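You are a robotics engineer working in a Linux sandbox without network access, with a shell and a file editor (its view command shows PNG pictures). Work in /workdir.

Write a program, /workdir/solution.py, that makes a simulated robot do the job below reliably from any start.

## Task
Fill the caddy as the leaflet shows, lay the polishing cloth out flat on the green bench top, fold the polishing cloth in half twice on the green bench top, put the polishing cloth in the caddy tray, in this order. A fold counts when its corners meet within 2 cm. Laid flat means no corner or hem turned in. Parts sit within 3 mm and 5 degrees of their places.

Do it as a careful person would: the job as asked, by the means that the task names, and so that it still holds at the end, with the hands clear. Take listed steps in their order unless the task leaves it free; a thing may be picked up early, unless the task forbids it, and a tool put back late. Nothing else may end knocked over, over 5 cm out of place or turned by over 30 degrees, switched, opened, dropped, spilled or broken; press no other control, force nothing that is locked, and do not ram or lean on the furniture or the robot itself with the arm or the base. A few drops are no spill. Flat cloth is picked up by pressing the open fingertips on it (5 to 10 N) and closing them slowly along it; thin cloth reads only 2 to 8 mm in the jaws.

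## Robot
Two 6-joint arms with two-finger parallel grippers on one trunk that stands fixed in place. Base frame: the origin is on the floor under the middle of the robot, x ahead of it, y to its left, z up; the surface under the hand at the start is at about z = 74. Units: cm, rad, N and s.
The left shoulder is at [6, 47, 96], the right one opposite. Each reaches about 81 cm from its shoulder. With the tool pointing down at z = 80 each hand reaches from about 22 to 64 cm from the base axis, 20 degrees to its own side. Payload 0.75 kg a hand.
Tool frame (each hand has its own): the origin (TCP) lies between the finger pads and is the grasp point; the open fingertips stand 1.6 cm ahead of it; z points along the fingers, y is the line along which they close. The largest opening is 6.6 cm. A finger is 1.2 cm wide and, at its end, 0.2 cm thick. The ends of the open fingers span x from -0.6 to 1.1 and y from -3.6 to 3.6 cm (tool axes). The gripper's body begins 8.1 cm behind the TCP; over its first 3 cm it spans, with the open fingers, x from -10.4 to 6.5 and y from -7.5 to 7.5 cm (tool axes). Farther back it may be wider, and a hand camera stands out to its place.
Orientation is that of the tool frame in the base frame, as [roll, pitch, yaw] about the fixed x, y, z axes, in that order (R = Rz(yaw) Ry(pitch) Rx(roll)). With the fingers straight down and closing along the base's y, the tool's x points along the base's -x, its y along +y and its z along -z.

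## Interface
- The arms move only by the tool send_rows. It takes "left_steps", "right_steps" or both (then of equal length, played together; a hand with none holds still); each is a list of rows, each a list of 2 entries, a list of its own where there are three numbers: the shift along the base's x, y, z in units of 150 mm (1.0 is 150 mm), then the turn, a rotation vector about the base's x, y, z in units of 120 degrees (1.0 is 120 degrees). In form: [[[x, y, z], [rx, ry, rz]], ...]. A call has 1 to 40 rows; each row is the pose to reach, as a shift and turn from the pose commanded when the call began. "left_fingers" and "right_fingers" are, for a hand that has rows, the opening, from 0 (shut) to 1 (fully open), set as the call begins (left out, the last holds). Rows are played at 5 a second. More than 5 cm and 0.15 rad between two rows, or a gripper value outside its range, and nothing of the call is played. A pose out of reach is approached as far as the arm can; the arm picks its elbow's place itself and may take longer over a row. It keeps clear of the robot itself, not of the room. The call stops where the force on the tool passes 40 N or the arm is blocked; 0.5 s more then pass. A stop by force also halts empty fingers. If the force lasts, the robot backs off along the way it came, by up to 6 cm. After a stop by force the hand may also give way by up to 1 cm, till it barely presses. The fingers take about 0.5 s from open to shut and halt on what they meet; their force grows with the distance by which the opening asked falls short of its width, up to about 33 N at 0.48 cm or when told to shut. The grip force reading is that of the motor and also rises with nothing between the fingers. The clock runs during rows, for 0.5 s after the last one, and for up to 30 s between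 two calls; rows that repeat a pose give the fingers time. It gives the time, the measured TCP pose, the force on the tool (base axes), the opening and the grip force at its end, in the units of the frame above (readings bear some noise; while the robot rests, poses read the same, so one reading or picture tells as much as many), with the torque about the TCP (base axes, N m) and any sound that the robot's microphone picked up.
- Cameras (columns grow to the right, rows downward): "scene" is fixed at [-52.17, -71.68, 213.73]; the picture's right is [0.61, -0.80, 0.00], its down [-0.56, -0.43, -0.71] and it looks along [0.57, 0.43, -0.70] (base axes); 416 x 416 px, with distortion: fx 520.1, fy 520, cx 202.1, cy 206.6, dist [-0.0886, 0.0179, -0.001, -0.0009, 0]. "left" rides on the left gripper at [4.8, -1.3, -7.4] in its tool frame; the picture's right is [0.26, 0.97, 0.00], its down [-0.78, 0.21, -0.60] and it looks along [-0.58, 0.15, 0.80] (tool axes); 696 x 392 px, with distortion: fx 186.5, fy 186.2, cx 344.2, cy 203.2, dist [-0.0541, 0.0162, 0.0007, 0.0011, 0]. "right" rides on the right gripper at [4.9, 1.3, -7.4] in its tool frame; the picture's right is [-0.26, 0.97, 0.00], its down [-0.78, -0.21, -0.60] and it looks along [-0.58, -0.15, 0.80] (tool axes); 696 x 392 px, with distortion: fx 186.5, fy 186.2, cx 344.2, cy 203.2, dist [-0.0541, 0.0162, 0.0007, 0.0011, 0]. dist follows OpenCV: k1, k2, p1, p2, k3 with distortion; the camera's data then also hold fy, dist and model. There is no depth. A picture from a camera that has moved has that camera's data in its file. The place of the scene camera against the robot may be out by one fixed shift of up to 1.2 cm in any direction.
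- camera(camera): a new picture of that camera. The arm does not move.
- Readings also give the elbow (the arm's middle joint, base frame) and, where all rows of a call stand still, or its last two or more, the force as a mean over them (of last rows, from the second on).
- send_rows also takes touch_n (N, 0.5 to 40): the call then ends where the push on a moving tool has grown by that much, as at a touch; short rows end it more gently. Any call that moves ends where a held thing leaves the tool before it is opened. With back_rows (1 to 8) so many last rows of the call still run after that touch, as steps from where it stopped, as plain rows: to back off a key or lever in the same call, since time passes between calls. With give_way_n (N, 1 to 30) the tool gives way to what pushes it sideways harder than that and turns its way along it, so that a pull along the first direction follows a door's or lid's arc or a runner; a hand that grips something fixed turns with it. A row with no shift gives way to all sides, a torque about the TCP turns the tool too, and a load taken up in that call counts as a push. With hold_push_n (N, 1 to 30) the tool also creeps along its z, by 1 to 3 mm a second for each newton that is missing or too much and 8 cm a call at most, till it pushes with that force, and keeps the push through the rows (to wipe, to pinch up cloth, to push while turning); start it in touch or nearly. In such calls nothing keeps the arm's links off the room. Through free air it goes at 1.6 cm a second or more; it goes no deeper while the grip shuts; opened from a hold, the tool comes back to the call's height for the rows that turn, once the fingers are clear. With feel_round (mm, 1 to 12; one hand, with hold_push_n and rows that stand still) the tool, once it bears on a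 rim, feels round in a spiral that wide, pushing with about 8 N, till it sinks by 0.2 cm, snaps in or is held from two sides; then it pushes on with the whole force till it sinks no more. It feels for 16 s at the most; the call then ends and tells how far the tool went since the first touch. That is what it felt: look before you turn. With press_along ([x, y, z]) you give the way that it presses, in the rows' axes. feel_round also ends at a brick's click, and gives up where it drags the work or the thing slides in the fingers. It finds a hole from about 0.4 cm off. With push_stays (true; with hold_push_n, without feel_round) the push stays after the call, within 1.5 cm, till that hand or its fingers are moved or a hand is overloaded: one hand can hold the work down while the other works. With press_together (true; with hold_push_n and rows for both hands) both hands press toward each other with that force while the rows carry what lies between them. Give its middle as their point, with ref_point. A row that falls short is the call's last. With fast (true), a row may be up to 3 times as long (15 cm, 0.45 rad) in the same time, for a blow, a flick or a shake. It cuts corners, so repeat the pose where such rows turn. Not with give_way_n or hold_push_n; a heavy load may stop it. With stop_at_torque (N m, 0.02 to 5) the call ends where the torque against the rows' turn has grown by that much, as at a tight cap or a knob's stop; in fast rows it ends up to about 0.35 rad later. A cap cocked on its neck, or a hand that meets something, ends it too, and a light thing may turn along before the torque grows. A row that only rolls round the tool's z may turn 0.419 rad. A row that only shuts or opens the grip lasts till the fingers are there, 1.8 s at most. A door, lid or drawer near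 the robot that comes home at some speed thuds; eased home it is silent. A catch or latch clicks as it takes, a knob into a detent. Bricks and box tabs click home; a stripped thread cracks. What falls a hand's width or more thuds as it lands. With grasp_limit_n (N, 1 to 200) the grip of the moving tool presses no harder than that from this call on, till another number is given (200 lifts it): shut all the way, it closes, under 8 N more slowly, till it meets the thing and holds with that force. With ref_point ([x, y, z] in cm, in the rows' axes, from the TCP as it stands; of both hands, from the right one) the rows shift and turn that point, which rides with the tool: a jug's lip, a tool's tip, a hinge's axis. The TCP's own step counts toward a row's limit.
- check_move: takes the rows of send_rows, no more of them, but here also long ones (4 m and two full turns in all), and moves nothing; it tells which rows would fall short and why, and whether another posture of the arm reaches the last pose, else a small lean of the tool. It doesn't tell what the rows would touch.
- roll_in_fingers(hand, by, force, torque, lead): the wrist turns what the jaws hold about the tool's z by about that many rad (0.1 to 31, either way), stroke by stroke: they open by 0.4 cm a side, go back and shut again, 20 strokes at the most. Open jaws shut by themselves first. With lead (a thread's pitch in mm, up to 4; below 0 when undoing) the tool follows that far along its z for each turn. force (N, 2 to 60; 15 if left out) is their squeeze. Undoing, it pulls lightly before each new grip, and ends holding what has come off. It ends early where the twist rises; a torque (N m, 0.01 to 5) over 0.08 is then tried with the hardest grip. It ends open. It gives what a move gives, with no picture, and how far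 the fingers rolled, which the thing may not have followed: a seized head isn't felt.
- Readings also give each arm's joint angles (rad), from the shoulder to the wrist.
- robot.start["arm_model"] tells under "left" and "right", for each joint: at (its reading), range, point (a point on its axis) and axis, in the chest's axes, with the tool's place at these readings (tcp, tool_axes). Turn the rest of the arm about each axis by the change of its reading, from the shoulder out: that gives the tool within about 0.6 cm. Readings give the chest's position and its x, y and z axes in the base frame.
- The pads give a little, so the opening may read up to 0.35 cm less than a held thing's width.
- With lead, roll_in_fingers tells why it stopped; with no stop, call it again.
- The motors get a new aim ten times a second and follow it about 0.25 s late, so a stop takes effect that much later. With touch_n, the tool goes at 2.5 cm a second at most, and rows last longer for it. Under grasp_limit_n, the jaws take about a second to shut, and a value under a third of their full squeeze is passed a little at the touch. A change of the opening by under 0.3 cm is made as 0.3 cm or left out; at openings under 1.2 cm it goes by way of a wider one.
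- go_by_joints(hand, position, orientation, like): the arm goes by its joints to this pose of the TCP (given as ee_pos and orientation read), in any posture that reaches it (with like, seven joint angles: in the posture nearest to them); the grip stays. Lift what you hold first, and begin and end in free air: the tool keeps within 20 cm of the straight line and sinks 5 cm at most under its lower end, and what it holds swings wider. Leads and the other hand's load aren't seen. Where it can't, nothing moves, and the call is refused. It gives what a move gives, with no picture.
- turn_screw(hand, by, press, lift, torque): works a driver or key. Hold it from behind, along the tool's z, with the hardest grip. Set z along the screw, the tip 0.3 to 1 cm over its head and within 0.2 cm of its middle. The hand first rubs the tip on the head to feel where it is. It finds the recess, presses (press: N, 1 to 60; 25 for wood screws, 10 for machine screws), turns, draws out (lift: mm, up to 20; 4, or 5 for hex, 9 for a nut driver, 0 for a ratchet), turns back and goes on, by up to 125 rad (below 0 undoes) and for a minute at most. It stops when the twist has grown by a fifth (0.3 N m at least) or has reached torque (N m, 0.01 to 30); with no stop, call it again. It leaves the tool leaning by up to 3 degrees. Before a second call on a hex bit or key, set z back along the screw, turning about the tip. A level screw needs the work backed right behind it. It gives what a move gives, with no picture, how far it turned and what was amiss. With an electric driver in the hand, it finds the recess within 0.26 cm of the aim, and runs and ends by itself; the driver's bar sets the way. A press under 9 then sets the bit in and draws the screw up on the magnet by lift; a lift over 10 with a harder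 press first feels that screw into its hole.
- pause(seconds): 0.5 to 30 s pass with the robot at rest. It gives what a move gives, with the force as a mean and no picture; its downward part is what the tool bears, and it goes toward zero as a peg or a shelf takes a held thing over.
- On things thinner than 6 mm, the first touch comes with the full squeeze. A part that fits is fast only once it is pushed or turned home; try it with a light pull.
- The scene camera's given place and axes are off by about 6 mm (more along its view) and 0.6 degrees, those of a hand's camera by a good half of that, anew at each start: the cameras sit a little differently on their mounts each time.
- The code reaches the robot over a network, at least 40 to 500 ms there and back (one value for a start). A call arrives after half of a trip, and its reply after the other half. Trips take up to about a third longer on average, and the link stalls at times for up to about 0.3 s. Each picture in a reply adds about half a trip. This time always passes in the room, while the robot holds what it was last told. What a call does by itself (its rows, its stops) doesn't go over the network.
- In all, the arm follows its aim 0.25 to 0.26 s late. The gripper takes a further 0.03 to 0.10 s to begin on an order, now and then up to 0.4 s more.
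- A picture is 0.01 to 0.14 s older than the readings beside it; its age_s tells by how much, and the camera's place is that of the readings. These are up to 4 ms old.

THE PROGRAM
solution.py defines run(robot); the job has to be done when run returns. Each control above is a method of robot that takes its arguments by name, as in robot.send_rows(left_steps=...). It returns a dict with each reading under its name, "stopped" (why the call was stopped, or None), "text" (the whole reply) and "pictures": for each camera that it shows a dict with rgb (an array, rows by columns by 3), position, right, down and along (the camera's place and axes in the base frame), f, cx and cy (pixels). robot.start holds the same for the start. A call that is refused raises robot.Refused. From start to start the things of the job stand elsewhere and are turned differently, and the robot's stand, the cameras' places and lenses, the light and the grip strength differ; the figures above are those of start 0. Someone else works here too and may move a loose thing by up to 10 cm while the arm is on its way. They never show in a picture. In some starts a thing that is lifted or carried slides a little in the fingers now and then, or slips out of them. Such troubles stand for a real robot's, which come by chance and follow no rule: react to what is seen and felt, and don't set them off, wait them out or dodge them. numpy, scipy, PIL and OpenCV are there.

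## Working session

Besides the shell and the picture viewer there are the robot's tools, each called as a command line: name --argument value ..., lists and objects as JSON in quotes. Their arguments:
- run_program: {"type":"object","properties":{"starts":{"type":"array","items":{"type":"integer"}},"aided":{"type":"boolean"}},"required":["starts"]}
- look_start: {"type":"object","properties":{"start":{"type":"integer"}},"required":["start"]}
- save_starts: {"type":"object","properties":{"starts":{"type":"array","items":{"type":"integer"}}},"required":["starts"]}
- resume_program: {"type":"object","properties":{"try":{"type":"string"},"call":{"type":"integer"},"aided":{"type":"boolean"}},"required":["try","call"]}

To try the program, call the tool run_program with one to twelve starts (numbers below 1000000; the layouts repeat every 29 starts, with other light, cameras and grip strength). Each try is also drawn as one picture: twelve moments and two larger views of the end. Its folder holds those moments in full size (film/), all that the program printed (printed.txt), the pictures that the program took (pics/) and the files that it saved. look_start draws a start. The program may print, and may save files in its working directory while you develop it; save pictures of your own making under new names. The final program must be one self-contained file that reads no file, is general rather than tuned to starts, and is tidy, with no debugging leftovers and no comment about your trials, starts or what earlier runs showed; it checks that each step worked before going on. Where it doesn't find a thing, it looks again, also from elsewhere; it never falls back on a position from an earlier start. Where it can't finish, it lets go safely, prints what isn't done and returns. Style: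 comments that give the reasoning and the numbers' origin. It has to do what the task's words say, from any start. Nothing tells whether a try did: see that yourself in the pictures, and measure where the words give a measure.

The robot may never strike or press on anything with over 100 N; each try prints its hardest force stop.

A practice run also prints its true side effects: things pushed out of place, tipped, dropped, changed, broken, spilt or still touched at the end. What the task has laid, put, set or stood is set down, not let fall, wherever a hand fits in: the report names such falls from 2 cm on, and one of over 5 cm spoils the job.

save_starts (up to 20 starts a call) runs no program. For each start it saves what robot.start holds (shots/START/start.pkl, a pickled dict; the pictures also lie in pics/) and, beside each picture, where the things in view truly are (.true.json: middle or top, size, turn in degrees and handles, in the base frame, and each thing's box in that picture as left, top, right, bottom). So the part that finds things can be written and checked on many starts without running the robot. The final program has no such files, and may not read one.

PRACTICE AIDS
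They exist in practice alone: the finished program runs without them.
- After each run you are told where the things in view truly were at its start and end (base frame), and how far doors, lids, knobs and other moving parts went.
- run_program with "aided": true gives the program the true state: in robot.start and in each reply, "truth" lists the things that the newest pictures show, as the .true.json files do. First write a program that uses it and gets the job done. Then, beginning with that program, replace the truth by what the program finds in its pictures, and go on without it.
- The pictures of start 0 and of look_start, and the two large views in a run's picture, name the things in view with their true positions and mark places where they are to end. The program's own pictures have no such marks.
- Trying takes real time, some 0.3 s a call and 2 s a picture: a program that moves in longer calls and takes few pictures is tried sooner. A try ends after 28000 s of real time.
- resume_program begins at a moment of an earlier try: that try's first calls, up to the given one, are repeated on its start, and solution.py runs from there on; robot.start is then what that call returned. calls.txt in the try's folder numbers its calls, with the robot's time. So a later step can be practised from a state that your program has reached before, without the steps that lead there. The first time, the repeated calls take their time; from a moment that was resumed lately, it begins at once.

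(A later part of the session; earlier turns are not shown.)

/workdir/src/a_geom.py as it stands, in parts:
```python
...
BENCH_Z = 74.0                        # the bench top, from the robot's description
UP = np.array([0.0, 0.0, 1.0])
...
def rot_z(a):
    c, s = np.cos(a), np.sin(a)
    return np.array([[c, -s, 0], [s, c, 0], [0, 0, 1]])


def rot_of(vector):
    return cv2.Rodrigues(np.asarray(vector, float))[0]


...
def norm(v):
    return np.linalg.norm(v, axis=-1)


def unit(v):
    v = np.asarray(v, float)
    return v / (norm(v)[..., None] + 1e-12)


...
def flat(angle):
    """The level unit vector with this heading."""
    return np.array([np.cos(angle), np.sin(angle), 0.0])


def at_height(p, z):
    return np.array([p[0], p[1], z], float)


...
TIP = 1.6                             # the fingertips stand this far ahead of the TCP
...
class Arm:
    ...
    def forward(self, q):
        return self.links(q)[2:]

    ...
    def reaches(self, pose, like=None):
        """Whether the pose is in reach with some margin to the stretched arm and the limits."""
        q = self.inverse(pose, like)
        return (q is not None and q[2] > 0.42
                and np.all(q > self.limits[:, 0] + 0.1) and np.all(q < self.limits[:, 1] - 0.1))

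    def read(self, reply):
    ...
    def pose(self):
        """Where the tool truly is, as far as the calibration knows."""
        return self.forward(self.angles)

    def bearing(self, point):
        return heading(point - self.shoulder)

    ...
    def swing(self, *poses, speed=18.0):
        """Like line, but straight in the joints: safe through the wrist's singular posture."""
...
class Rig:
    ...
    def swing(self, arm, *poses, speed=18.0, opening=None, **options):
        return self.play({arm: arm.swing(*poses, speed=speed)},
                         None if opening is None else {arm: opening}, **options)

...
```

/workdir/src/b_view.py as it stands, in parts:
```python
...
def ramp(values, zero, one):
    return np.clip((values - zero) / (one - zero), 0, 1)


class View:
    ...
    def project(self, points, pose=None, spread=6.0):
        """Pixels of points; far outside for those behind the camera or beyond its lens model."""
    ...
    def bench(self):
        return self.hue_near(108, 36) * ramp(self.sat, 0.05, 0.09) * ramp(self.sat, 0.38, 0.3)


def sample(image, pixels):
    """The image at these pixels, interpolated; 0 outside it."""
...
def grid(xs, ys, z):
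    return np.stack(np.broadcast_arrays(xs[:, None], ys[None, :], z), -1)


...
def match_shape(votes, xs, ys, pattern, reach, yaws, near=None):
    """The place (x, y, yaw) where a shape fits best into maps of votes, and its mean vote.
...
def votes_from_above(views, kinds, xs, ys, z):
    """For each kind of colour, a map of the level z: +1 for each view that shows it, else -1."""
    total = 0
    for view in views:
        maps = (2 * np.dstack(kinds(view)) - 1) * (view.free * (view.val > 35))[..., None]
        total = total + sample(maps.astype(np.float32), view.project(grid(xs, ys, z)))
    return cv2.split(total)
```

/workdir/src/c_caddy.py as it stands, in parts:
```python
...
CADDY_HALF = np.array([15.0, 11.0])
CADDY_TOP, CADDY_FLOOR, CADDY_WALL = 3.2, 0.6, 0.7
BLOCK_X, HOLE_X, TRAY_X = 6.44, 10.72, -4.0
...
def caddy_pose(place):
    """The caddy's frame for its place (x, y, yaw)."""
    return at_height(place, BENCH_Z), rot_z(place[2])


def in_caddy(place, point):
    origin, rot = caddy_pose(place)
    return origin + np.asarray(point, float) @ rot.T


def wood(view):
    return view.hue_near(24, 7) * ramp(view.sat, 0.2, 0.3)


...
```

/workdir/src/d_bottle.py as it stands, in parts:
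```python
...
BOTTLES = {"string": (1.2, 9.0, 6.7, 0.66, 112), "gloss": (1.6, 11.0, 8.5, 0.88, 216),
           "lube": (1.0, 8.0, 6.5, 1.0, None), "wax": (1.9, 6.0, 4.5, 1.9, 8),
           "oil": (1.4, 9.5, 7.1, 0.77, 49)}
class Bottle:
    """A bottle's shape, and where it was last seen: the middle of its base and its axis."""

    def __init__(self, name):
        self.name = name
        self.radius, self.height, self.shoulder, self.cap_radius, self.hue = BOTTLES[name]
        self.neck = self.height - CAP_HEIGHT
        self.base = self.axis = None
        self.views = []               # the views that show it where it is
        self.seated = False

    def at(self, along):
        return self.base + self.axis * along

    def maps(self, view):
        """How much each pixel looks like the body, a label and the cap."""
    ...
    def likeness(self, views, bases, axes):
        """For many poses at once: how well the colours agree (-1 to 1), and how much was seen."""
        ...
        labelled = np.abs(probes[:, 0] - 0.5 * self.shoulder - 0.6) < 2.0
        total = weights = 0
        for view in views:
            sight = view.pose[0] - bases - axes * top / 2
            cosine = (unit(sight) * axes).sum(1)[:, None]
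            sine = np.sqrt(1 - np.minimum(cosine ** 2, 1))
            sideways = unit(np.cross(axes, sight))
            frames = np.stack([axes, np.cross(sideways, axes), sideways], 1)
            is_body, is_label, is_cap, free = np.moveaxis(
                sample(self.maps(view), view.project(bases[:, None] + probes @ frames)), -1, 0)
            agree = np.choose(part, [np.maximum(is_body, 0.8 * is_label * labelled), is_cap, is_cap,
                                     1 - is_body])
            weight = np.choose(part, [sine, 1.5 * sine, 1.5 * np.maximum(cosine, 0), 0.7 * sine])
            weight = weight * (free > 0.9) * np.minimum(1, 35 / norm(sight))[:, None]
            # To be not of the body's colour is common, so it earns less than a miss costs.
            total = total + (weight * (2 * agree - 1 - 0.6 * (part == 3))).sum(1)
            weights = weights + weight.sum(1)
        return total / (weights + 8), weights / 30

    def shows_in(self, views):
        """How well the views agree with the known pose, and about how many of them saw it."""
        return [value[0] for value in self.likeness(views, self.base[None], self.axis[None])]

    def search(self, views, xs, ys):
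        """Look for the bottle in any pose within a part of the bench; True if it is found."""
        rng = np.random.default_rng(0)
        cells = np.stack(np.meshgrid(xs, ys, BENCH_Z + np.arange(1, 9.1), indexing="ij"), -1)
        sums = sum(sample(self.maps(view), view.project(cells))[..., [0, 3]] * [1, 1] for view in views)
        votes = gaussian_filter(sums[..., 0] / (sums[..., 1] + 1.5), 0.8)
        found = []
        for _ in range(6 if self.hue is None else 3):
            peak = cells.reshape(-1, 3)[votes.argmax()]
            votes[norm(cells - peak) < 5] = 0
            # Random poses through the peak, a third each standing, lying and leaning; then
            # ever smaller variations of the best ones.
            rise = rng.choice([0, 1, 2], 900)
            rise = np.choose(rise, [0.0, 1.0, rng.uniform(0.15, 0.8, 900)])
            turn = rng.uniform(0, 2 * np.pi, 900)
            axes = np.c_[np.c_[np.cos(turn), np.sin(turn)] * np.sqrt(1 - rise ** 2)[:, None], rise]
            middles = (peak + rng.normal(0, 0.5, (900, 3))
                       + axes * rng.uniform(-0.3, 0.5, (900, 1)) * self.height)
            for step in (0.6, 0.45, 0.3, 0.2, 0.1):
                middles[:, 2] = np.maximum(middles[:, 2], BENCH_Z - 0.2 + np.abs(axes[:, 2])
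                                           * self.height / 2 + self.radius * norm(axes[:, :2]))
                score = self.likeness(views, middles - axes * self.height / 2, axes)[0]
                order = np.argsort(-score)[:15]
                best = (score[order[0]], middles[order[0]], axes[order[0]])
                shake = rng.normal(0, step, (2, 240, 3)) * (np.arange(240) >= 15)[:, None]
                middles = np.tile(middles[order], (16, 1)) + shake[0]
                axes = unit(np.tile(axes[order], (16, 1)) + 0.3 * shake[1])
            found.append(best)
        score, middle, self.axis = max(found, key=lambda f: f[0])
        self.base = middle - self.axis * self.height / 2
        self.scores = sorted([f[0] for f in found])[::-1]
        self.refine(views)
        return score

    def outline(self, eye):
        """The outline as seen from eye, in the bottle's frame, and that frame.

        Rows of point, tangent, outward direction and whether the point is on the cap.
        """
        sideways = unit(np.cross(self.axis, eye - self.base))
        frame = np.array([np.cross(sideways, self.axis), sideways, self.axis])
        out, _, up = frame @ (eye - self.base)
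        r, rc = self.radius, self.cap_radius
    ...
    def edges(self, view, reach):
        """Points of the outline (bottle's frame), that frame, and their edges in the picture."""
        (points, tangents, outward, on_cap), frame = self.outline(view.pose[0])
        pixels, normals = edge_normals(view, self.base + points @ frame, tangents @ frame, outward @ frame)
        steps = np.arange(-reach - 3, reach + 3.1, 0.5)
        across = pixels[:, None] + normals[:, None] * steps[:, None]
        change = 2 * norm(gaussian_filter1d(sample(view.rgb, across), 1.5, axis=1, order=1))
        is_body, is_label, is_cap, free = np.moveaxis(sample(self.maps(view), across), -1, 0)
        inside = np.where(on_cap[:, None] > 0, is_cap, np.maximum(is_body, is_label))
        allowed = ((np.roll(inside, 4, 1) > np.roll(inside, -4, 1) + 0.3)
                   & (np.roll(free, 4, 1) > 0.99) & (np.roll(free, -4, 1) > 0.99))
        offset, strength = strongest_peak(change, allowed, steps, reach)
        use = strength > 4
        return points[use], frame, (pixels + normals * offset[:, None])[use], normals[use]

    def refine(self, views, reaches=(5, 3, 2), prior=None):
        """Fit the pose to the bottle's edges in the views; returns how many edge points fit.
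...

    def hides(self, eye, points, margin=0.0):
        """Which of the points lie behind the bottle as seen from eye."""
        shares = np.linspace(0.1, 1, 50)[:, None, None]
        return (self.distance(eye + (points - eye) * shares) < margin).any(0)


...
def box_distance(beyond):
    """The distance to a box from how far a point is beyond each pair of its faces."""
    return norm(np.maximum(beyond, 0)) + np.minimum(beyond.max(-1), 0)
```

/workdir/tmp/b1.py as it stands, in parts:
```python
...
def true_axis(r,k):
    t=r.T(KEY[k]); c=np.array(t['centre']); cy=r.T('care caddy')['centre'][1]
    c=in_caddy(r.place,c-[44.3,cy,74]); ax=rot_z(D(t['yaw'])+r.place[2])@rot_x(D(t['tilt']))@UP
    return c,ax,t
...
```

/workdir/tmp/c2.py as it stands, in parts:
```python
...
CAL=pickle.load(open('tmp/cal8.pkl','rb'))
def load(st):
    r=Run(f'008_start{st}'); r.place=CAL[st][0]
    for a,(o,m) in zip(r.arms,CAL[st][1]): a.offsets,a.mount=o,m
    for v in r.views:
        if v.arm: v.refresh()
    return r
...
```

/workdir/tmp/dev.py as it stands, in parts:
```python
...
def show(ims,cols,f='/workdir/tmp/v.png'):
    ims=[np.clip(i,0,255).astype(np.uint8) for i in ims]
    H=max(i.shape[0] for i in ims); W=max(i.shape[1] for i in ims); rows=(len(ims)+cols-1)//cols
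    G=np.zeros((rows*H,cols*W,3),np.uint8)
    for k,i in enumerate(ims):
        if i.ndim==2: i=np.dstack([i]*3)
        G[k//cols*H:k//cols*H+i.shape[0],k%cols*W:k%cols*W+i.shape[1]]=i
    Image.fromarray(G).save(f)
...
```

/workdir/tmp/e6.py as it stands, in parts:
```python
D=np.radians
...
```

View /workdir/tmp/v.png

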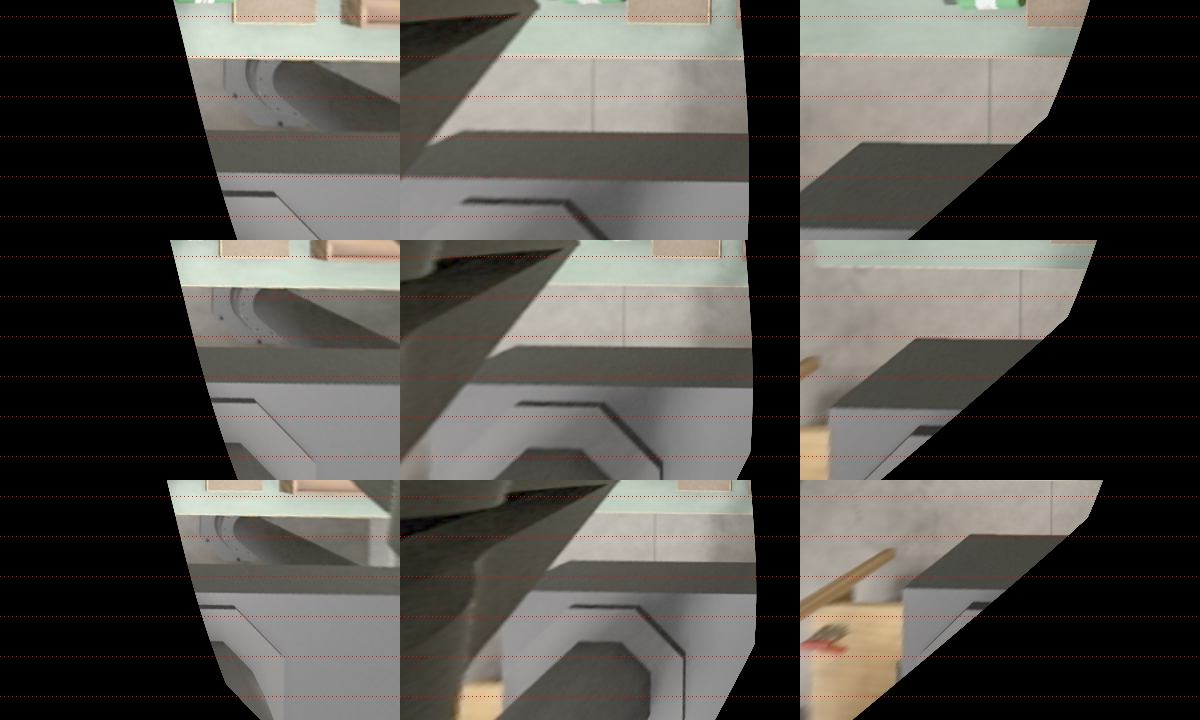

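```bash
cd /workdir
python3 - <<'E'
s=open('/workdir/src/d_bottle.py').read()
# occlusion-aware likeness and search
s=s.replace('''    def __init__(self, name):
        self.name = name
''','''    def __init__(self, name, scene):
        self.name, self.scene = name, scene
''')
s=s.replace('''            is_body, is_label, is_cap, free = np.moveaxis(
                sample(self.maps(view), view.project(bases[:, None] + probes @ frames)), -1, 0)
''','''            points = bases[:, None] + probes @ frames
            pixels = view.project(points)
            is_body, is_label, is_cap, _ = np.moveaxis(sample(self.maps(view), pixels), -1, 0)
            free = (sample(self.scene.uncovered(view, self), pixels) > 0.9) & ~behind_block(
                self.scene.caddy, view.pose[0], points)
''')
s=s.replace("weight = weight * (free > 0.9) * np","weight = weight * free * np")
i=s.index('    def search(self'); j=s.index('            # Random poses through')
s=s[:i]+'''    def search(self, views, xs, ys):
        """Look for the bottle in any pose within a part of the bench; returns the best score."""
        rng = np.random.default_rng(0)
        cells = np.stack(np.meshgrid(xs, ys, BENCH_Z + np.arange(1, 9.1), indexing="ij"), -1)
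        sums = sum(sample(self.maps(view) * self.scene.uncovered(view, self)[..., None],
                          view.project(cells)) for view in views)
        room = self.scene.distance(cells, self) > 0.5
        found = []
        # It is where most views show its colour. White is common, so there the cap helps.
        for kind, tries in ((0, 3),) if self.hue else ((0, 4), (2, 4)):
            votes = sums[..., kind] / (sums[..., 3] + 1.5)
            votes = (gaussian_filter(votes, 0.7) - 0.7 * gaussian_filter(votes, (3, 3, 0))) * room
            for _ in range(tries):
                peak = cells.reshape(-1, 3)[votes.argmax()]
                votes[norm(cells - peak) < 4] = 0
                found.append(self.best_pose(views, peak, (-0.3, 0.5) if kind == 0 else (-0.5, -0.3), rng))
        score, self.base, self.axis = max(found, key=lambda f: f[0])
        self.scores = sorted([f[0] for f in found if norm(f[1] - self.base) > 5] + [-1])[::-1]
        self.refine(views)
        return score

    def best_pose(self, views, point, shares, rng):
        """The best (score, base, axis) with the middle so many heights on from a point.

        Random poses, a third each standing, lying and leaning, then ever finer variations.
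        """
        count, half = 720, self.height / 2
        rise = np.choose(np.arange(count) % 3, [0.0, 1.0, rng.uniform(0.15, 0.8, count)])
        turn = rng.uniform(0, 2 * np.pi, count)
        axes = np.c_[np.c_[np.cos(turn), np.sin(turn)] * np.sqrt(1 - rise ** 2)[:, None], rise]
        middles = (point + rng.normal(0, 0.5, (count, 3))
                   + axes * rng.uniform(*shares, (count, 1)) * self.height)
        for step in (0.6, 0.45, 0.3, 0.2, 0.1, 0.0):
            middles[:, 2] = np.maximum(middles[:, 2], BENCH_Z - 0.2 + np.abs(axes[:, 2]) * half
                                       + self.radius * norm(axes[:, :2]))
            spine = middles[:, None] + axes[:, None] * np.array([[-0.7], [0], [0.7]]) * half
            sunk = np.maximum(self.radius - 0.6 - self.scene.distance(spine, self).min(1), 0)
            score = self.likeness(views, middles - axes * half, axes)[0] - sunk
            order = np.argsort(-score)[:15]
            shake = rng.normal(0, step, (2, 210, 3)) * (np.arange(210) >= 15)[:, None]
            middles = np.tile(middles[order], (14, 1)) + shake[0]
            axes = unit(np.tile(axes[order], (14, 1)) + 0.3 * shake[1])
        return score[order[0]], middles[0] - axes[0] * half, axes[0]

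'''+s[s.index('    def outline(self'):]
s=s.replace('''        is_body, is_label, is_cap, free = np.moveaxis(sample(self.maps(view), across), -1, 0)
''','''        is_body, is_label, is_cap, free = np.moveaxis(sample(self.maps(view), across), -1, 0)
''')
s=s.replace('''        use = strength > 4
''','''        use = (strength > 4) & ~behind_block(self.scene.caddy, view.pose[0], self.base + points @ frame)
''')
s=s.replace('''    def hides(self''','''    def rims(self, count=12):
        """Points round the base, the shoulder and the top."""
        across = unit(np.cross(self.axis, [0.3, 0.5, 0.1]))
        ring = np.array([rot_of(self.axis * a) @ across for a in np.arange(count) * 2 * np.pi / count])
        return np.vstack([self.at(s) + ring * r for s, r in (
            (0, self.radius), (self.shoulder / 2, self.radius), (self.shoulder, self.radius),
            (self.height, self.cap_radius))])

    def hides(self''')
open('/workdir/src/d_bottle.py','w').write(s)

s=open('/workdir/src/c_caddy.py').read()
s=s.replace('''def wood(view):''','''def behind_block(place, eye, points):
    """Which of the points the caddy's block hides from eye."""
    origin, rot = caddy_pose(place)
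    eye, way = (eye - origin) @ rot, (points - eye) @ rot + 1e-9
    low = (np.array([BLOCK_X, -CADDY_HALF[1], 0]) - eye) / way
    high = (np.array([*CADDY_HALF, CADDY_TOP]) - eye) / way
    enter = np.minimum(low, high).max(-1)
    return (enter > 0) & (enter < np.minimum(np.maximum(low, high).min(-1), 0.995))


def wood(view):''')
open('/workdir/src/c_caddy.py','w').write(s)
E
cat > src/e_scene.py <<'E'


# ---------------------------------------------------------------- what stands in the way

BOARD_HALF, BOARD_TOP = np.array([16.0, 5.0]), 1.2
LEAFLET_HALF, LEAFLET_HEIGHT, LEAFLET_DEPTH = 21.0, 26.5, 13.4      # an A3 sheet leaning back


def hand_balls(opening):
    """The hand as balls in tool axes: rows of x, y, z and radius."""
    balls = []
    for z in (TIP, 0.8, 0.0, -1.0, -2.2, -3.5, -5.0, -6.5):        # the fingers' wedges
        back = TIP - z
        xs = np.linspace(-0.6 - 0.195 * back, min(0.9 + 0.3 * back, 2.9), 3)
        balls += [(x, side * (opening / 2 + y), z, 0.0) for x in xs for side in (1, -1)
                  for y in (0.0, min(0.25 + 0.37 * back, 2.6))]
    # The body as the robot's description gives it, the camera's housing and the wrist.
    balls += [(x, y, -8.7, 1.0) for x in np.linspace(-9.8, 5.9, 9) for y in np.linspace(-6.9, 6.9, 8)]
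    balls += [(x, y, -11.0, 1.0) for x in (-9.8, 5.9) for y in np.linspace(-6.9, 6.9, 8)]
    balls += [(5.8, y, -7.0, 1.2) for y in (-3.0, -1.0, 1.0, 3.0)]
    return np.array(balls + [(0, 0, z, 4.5) for z in (-13, -17, -21)])


class Scene:
    """Where the caddy, the board, the leaflet and the bottles are, and how to keep clear of them."""

    def __init__(self, arms, caddy):
        self.arms, self.caddy = arms, caddy
        self.board = self.leaflet = None
        self.bottles = [Bottle(name, self) for name in BOTTLES]

    def find_furniture(self, views):
        """Find the board beside the caddy and the lower edge of the leaflet behind it."""
        xs, ys = np.arange(10, 95, 0.5), self.caddy[1] + np.arange(-45, 60, 0.5)

        def board(x, y):
            outside = np.maximum(np.abs(x) - BOARD_HALF[0], np.abs(y) - BOARD_HALF[1])
            return outside < 0, 2.0 * ((outside > 0.3) & (outside < 2))

        def leaflet(x, y):
            within = np.abs(y) < LEAFLET_HALF
            return (within & (x > 0.2) & (x < 1.8),
                    within & (x < -0.2) & (x > -1.8) | ~within & (np.abs(y) < 24) & (np.abs(x + 0.5) < 1.5))

        def paper(view):
            return ramp(view.sat, 0.3, 0.22) * ramp(view.val, 140, 170) * (1 - view.bench()), view.bench()

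        votes = votes_from_above(views, lambda view: (wood(view), view.bench()), xs, ys, BENCH_Z + BOARD_TOP)
        votes[0][self.caddy_distance(grid(xs, ys, BENCH_Z)) < 0.5] = -1
        place, score = match_shape(votes, xs, ys, board, 20, np.radians(np.arange(-44, 45, 2)))
        self.board = place if score > 0.8 else None
        self.scores = [score]
        votes = votes_from_above(views, paper, xs, ys, BENCH_Z)
        place, score = match_shape([np.tanh(v / 2) for v in votes], xs, ys, leaflet, 25,
                                   np.radians(np.arange(-44, 45, 2)))
        self.leaflet = place if score > 0.25 else None
        self.scores.append(score)

    def caddy_distance(self, points):
        origin, rot = caddy_pose(self.caddy)
        p = (points - origin) @ rot
        whole = box_distance(np.concatenate([np.abs(p[..., :2]) - CADDY_HALF, p[..., 2:] - CADDY_TOP], -1))
        inner = CADDY_HALF - CADDY_WALL
        in_tray = np.minimum.reduce([p[..., 0] + inner[0], BLOCK_X - p[..., 0], inner[1] - np.abs(p[..., 1])])
        over_tray = np.minimum(np.hypot(in_tray, np.maximum(p[..., 2] - CADDY_TOP, 0)), p[..., 2] - CADDY_FLOOR)
        return np.where(in_tray > 0, over_tray, whole)

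    def distance(self, points, skip=None):
        """From points to the nearest thing, with one bottle left out."""
        out = [points[..., 2] - BENCH_Z, self.caddy_distance(points)]
        for arm in self.arms:         # the robot's platform and the arms' feet, from the pictures
            p = points - arm.shoulder
            out += [box_distance(np.stack([p[..., 0] - 11.5, p[..., 2] + 12.5], -1)),
                    box_distance(np.stack([norm(p[..., :2]) - 8.5, p[..., 2] - 4.0], -1))]
        if self.board is not None:
            p = (points - at_height(self.board, BENCH_Z)) @ rot_z(self.board[2])
            out.append(box_distance(np.concatenate(
                [np.abs(p[..., :2]) - BOARD_HALF - 0.15, p[..., 2:] - BOARD_TOP], -1)))
        if self.leaflet is not None:
            x, y, z = np.moveaxis((points - at_height(self.leaflet, BENCH_Z)) @ rot_z(self.leaflet[2]), -1, 0)
            front = (z * LEAFLET_DEPTH - x * LEAFLET_HEIGHT) / np.hypot(LEAFLET_DEPTH, LEAFLET_HEIGHT)
            out.append(box_distance(np.stack([front, np.abs(y) - LEAFLET_HALF - 0.5, z - LEAFLET_HEIGHT], -1)))
        out += [b.distance(points) for b in self.bottles if b is not skip and b.base is not None]
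        return np.minimum.reduce(out)

    def clearance(self, poses, balls, skip=None):
        """For each tool pose, the least gap between the balls that ride on it and the scene."""
        points = np.array([p + balls[:, :3] @ rot.T for p, rot in poses])
        return (self.distance(points, skip) - balls[:, 3]).min(1)

    def uncovered(self, view, but):
        """1 for the pixels that show neither the fingers nor a known bottle other than but."""
        mask = view.free.copy()
        for bottle in self.bottles:
            if bottle is not but and bottle.base is not None:
                pixels = view.project(bottle.rims())
                if pixels.min() > -9e3:
                    cv2.fillConvexPoly(mask, cv2.convexHull(pixels.astype(np.int32)), 0)
        return mask

    def route(self, arm, goal, balls, skip=None):
        """Poses that lead the arm to the goal clear of things: straight if so, else over them."""
        def raised(pose, height):
            p = pose[0] + UP * height
            for _ in range(15):       # higher up the arm reaches less far
                if arm.reaches((p, pose[1])):
                    break
                p = p - flat(arm.bearing(p))
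            return p, pose[1]

        ends = min(self.clearance([arm.pose, goal], balls, skip).min(), 1.5)
        best = (-np.inf, [goal])
        for first, last in ((0, 0), (0, 4), (4, 0), (4, 4), (9, 4), (4, 9), (9, 9), (14, 9), (14, 14), (19, 19)):
            poses = [raised(arm.pose, first)] * (first > 0) + [raised(goal, last)] * (last > 0) + [goal]
            try:
                path = np.array([arm.angles] + arm.swing(*poses, speed=8))
            except Trouble:
                continue
            gaps = self.clearance([arm.forward(q) for q in path], balls, skip)
            # Near the ends the gap can't be wider than it is there; on the way it should be 2 cm.
            way = np.array([arm.forward(q)[0] for q in path])
            away = np.minimum(norm(way - way[0]), norm(way - way[-1]))
            short = (gaps - np.minimum(2.0, ends - 0.25 + 0.3 * away)).min()
            if short >= 0:
                return poses
            best = max(best, (short, poses), key=lambda b: b[0])
        return best[1]
E
cat > tmp/b3.py <<'E'
import sys; sys.path.insert(0,'tmp')
from b1 import *
def draw(v,B):
    im=v.rgb.copy()
    for b in B:
        if b.base is None: continue
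        (p,t,o,c),f=b.outline(v.pose[0])
        for u in v.project(b.base+p@f): cv2.circle(im,(int(round(u[0])),int(round(u[1]))),0,(255,0,255))
    return im
if __name__=='__main__':
  out={}
  for st in [int(a) for a in sys.argv[1:]] or CAL:
    r=load(st); V=[v for v in r.views if v.name=='left'][:10]; t=time.time(); o=f'{st}'; S=Scene(r.arms,r.place); S.find_furniture(V)
    cy=r.T('care caddy')['centre'][1]; bd=r.T('board'); o+=f" bd{S.board-[*in_caddy(r.place,np.array(bd['centre'])-[44.3,cy,74])[:2],D(bd['yaw']+90)]} lf{S.leaflet-[0,cy,0] if S.leaflet is not None else None} {np.array(S.scores)}\n   "
    for b in sorted(S.bottles,key=lambda b:b.hue is None):
        k=b.name; s=b.search(V,np.arange(20,76,.9),r.place[1]+np.arange(-16,45,.9)); c,ax,T=true_axis(r,k)
        e=b.at(b.height/2)-c; o+=f" | {k[:4]} {s:.2f}/{b.scores[0]:.2f} e{norm(e):.2f} t{np.degrees(np.arccos(b.axis[2])):.0f}/{T['tilt']}"
    out[st]=(S.board,S.leaflet,[(b.base,b.axis) for b in S.bottles])
    print(o,round(time.time()-t,1))
  if len(sys.argv)==1: pickle.dump(out,open('tmp/bot8.pkl','wb'))
E
python3 tmp/b3.py
```

```text
58 bd[-0.19  0.01  0.  ] lf[70.    0.5  -0.14] [3.9  0.95]
    | stri 0.43/-1.00 e0.11 t92/90 | glos 0.63/-1.00 e0.12 t1/0 | wax 0.50/-1.00 e0.09 t1/0 | oil 0.62/-1.00 e0.18 t1/0 | lube 0.66/0.49 e0.09 t1/0 6.5
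61 bd[-0.29  0.02 -0.02] lf[ 68.   -10.05   0.07] [3.93 0.91]
    | stri 0.57/-1.00 e0.06 t92/90 | glos 0.65/-1.00 e0.11 t0/0 | wax 0.44/0.29 e0.16 t92/90 | oil 0.60/-1.00 e0.20 t0/0 | lube 0.55/0.53 e0.07 t1/0 6.2
62 bd[ 0.05  0.   -0.02] lf[70.   -4.92 -0.28] [3.16 0.9 ]
    | stri 0.48/-1.00 e0.09 t1/0 | glos 0.65/-1.00 e0.08 t0/0 | wax 0.65/0.09 e0.10 t0/0 | oil 0.60/-1.00 e0.10 t0/0 | lube 0.74/0.48 e0.22 t73/73 6.0
65 bd[-0.06 -0.01  0.  ] lf[67.    6.67  0.07] [4.03 0.8 ]
    | stri 0.58/-0.04 e0.07 t0/0 | glos 0.52/-1.00 e0.18 t91/90 | wax 0.52/0.13 e0.10 t1/0 | oil 0.62/-1.00 e0.22 t1/0 | lube 0.72/0.53 e0.14 t91/90 5.7
66 bd[-0.15  0.09  0.  ] lf[70.5  -0.53 -0.24] [3.29 0.91]
    | stri 0.63/-1.00 e0.14 t77/79 | glos 0.62/0.08 e0.09 t0/0 | wax 0.47/0.14 e0.07 t0/0 | oil 0.23/-1.00 e0.15 t91/90 | lube 0.63/0.45 e0.13 t0/0 5.5
67 bd[-0.16 -0.3   0.02] lf[71.   -8.43 -0.1 ] [4.56 0.84]
    | stri 0.51/-1.00 e0.09 t0/0 | glos 0.68/-1.00 e0.12 t90/90 | wax 0.49/-1.00 e0.03 t1/0 | oil 0.52/-1.00 e0.25 t91/90 | lube 0.57/0.56 e0.06 t1/0 5.9
68 bd[ 0.1   0.14 -0.05] lf[68.5   1.52  0.07] [3.04 0.88]
    | stri 0.50/-1.00 e0.21 t92/90 | glos 0.55/-1.00 e0.09 t0/0 | wax 0.52/-1.00 e0.16 t2/0 | oil 0.44/-1.00 e0.04 t1/0 | lube 0.63/0.61 e0.07 t1/0 5.9
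72 bd[-0.13  0.01  0.  ] lf[71.   -0.78 -0.24] [4.28 0.93]
    | stri 0.55/0.14 e0.12 t1/0 | glos 0.59/-1.00 e0.11 t1/0 | wax 0.38/-1.00 e0.09 t93/90 | oil 0.49/-1.00 e0.04 t68/69 | lube 0.68/0.43 e0.11 t1/0 5.8
74 bd[-0.14 -0.    0.  ] lf[68.    6.33  0.1 ] [4.02 0.78]
    | stri 0.49/-1.00 e0.10 t89/90 | glos 0.55/-1.00 e0.04 t0/0 | wax 0.66/0.06 e0.16 t1/0 | oil 0.53/-1.00 e0.18 t50/49 | lube 0.65/0.56 e0.09 t71/72 5.9
76 bd[-0.08  0.09  0.  ] lf[68.5   7.93 -0.03] [4.03 0.82]
    | stri 0.43/-1.00 e0.17 t72/70 | glos 0.63/-1.00 e0.32 t91/90 | wax 0.46/-1.00 e0.17 t1/0 | oil 0.64/-1.00 e0.12 t0/0 | lube 0.68/0.54 e0.15 t93/90 6.1
79 bd[-0.29  0.11  0.02] lf[67.5   0.17  0.07] [3.76 0.88]
    | stri 0.41/-1.00 e0.16 t92/90 | glos 0.58/-1.00 e0.23 t89/90 | wax 0.71/-1.00 e0.07 t90/90 | oil 0.56/-1.00 e0.07 t69/71 | lube 0.57/0.37 e0.09 t1/0 6.9
81 bd[ 0.18 -0.    0.  ] lf[68.5   1.93 -0.03] [3.81 0.92]
    | stri 0.54/-1.00 e0.09 t71/72 | glos 0.69/-1.00 e0.09 t1/0 | wax 0.46/-1.00 e0.07 t93/90 | oil 0.60/-1.00 e0.11 t1/0 | lube 0.48/0.45 e0.05 t0/0 6.8
```

```bash
cd /workdir && sed -i 's/^        self.scores = sorted(\[f\[0\] for f in found if.*/&\n        self.found = found/' src/d_bottle.py && cat > tmp/b4.py <<'E'
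import sys; sys.path.insert(0,'tmp')
from b3 import *
BOT=pickle.load(open('tmp/bot8.pkl','rb'))
def scene(st):
    r=load(st); S=Scene(r.arms,r.place); S.board,S.leaflet,P=BOT[st]
    for b,(p,a) in zip(S.bottles,P): b.base,b.axis=p,a
    return r,S
if __name__=='__main__':
  ims=[]
  for st in (61,67,68,74,81,76):
    r,S=scene(st); V=[v for v in r.views if v.name=='left'][:10]; b=S.bottles[2]; t=b.base.copy()
    b.search(V,np.arange(20,76,.9),r.place[1]+np.arange(-16,45,.9))
    F=sorted([f for f in b.found if norm(f[1]-t)>5],key=lambda f:-f[0])
    print(st,[(round(f[0],2),f[1]-[0,r.place[1],74],f[2]) for f in F[:2]],'true',b.shows_in(V),b.refine(V))
    b.base,b.axis=F[0][1:]; print('    ',b.shows_in(V),b.refine(V),b.shows_in(V))
    W=sorted(V,key=lambda v:-b.shows_in([v])[1])[:4]
    for v in W:
        u=v.project(b.at(4)[None])[0].astype(int); im=cv2.copyMakeBorder(draw(v,[b]),40,40,40,40,0); ims.append(cv2.resize(im[max(u[1],0):max(u[1],0)+80,max(u[0],0):max(u[0],0)+80],None,fx=2,fy=2))
  show(ims,8)
E
python3 tmp/b4.py
```

```text
61 [(np.float64(0.53), array([17.83, 37.62,  2.  ]), array([ 0.23, -0.69,  0.69])), (np.float64(0.41), array([17.8 , 12.32,  0.6 ]), array([0.49, 0.26, 0.83]))] true [np.float64(0.5252575107341131), np.float64(4.326716529354589)] 201
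     [np.float64(0.5276416577729184), np.float64(1.0134164640338181)] 5 [np.float64(0.4230602353618135), np.float64(0.8269470433672722)]
67 [(np.float64(0.56), array([18.06, 34.66,  5.64]), array([ 0.03, -0.84,  0.54])), (np.float64(0.42), array([17.39, -4.08,  1.82]), array([0.66, 0.49, 0.57]))] true [np.float64(0.5148790116448426), np.float64(4.3920367449728985)] 198
     [np.float64(0.5559928529205965), np.float64(1.866162391204717)] 16 [np.float64(0.4538017867231647), np.float64(1.87804621919308)]
68 [(np.float64(0.61), array([ 19.13, -16.3 ,   2.63]), array([0.62, 0.61, 0.5 ])), (np.float64(0.53), array([17.72, 31.46,  0.78]), array([ 0.2 , -0.62,  0.76]))] true [np.float64(0.6137687950703775), np.float64(4.234599616152356)] 220
     [np.float64(0.6062737036135869), np.float64(0.8871457385943192)] 54 [np.float64(0.5587292493451271), np.float64(1.0140405527874579)]
74 [(np.float64(0.56), array([65.79, 24.2 ,  2.24]), array([ 0.09, -1.  , -0.02])), (np.float64(0.56), array([66.5 , 24.07,  1.67]), array([-0.05, -1.  ,  0.07]))] true [np.float64(0.6343101492127277), np.float64(6.030747197771759)] 207
     [np.float64(0.5604789117614374), np.float64(4.0406625762473825)] 101 [np.float64(0.35654833303990713), np.float64(4.762831985319645)]
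81 [(np.float64(0.45), array([20.17,  5.28,  0.54]), array([0.31, 0.67, 0.68])), (np.float64(0.37), array([22.04, -2.69,  0.42]), array([0.43, 0.45, 0.78]))] true [np.float64(0.4332754149800405), np.float64(4.212963194229741)] 182
     [np.float64(0.44914112818664736), np.float64(1.3046274809053964)] 4 [np.float64(0.3574015914215605), np.float64(1.3782704252553362)]
76 [(np.float64(0.54), array([68.99, 25.72,  1.78]), array([-0.1 , -0.99,  0.03])), (np.float64(0.54), array([68.34, 25.8 ,  2.13]), array([-0.02, -1.  ,  0.02]))] true [np.float64(0.6594007013534107), np.float64(3.5447858185224486)] 205
     [np.float64(0.5443079843662677), np.float64(3.44673641404659)] 89 [np.float64(0.43633983013330657), np.float64(3.7572928461320005)]
```

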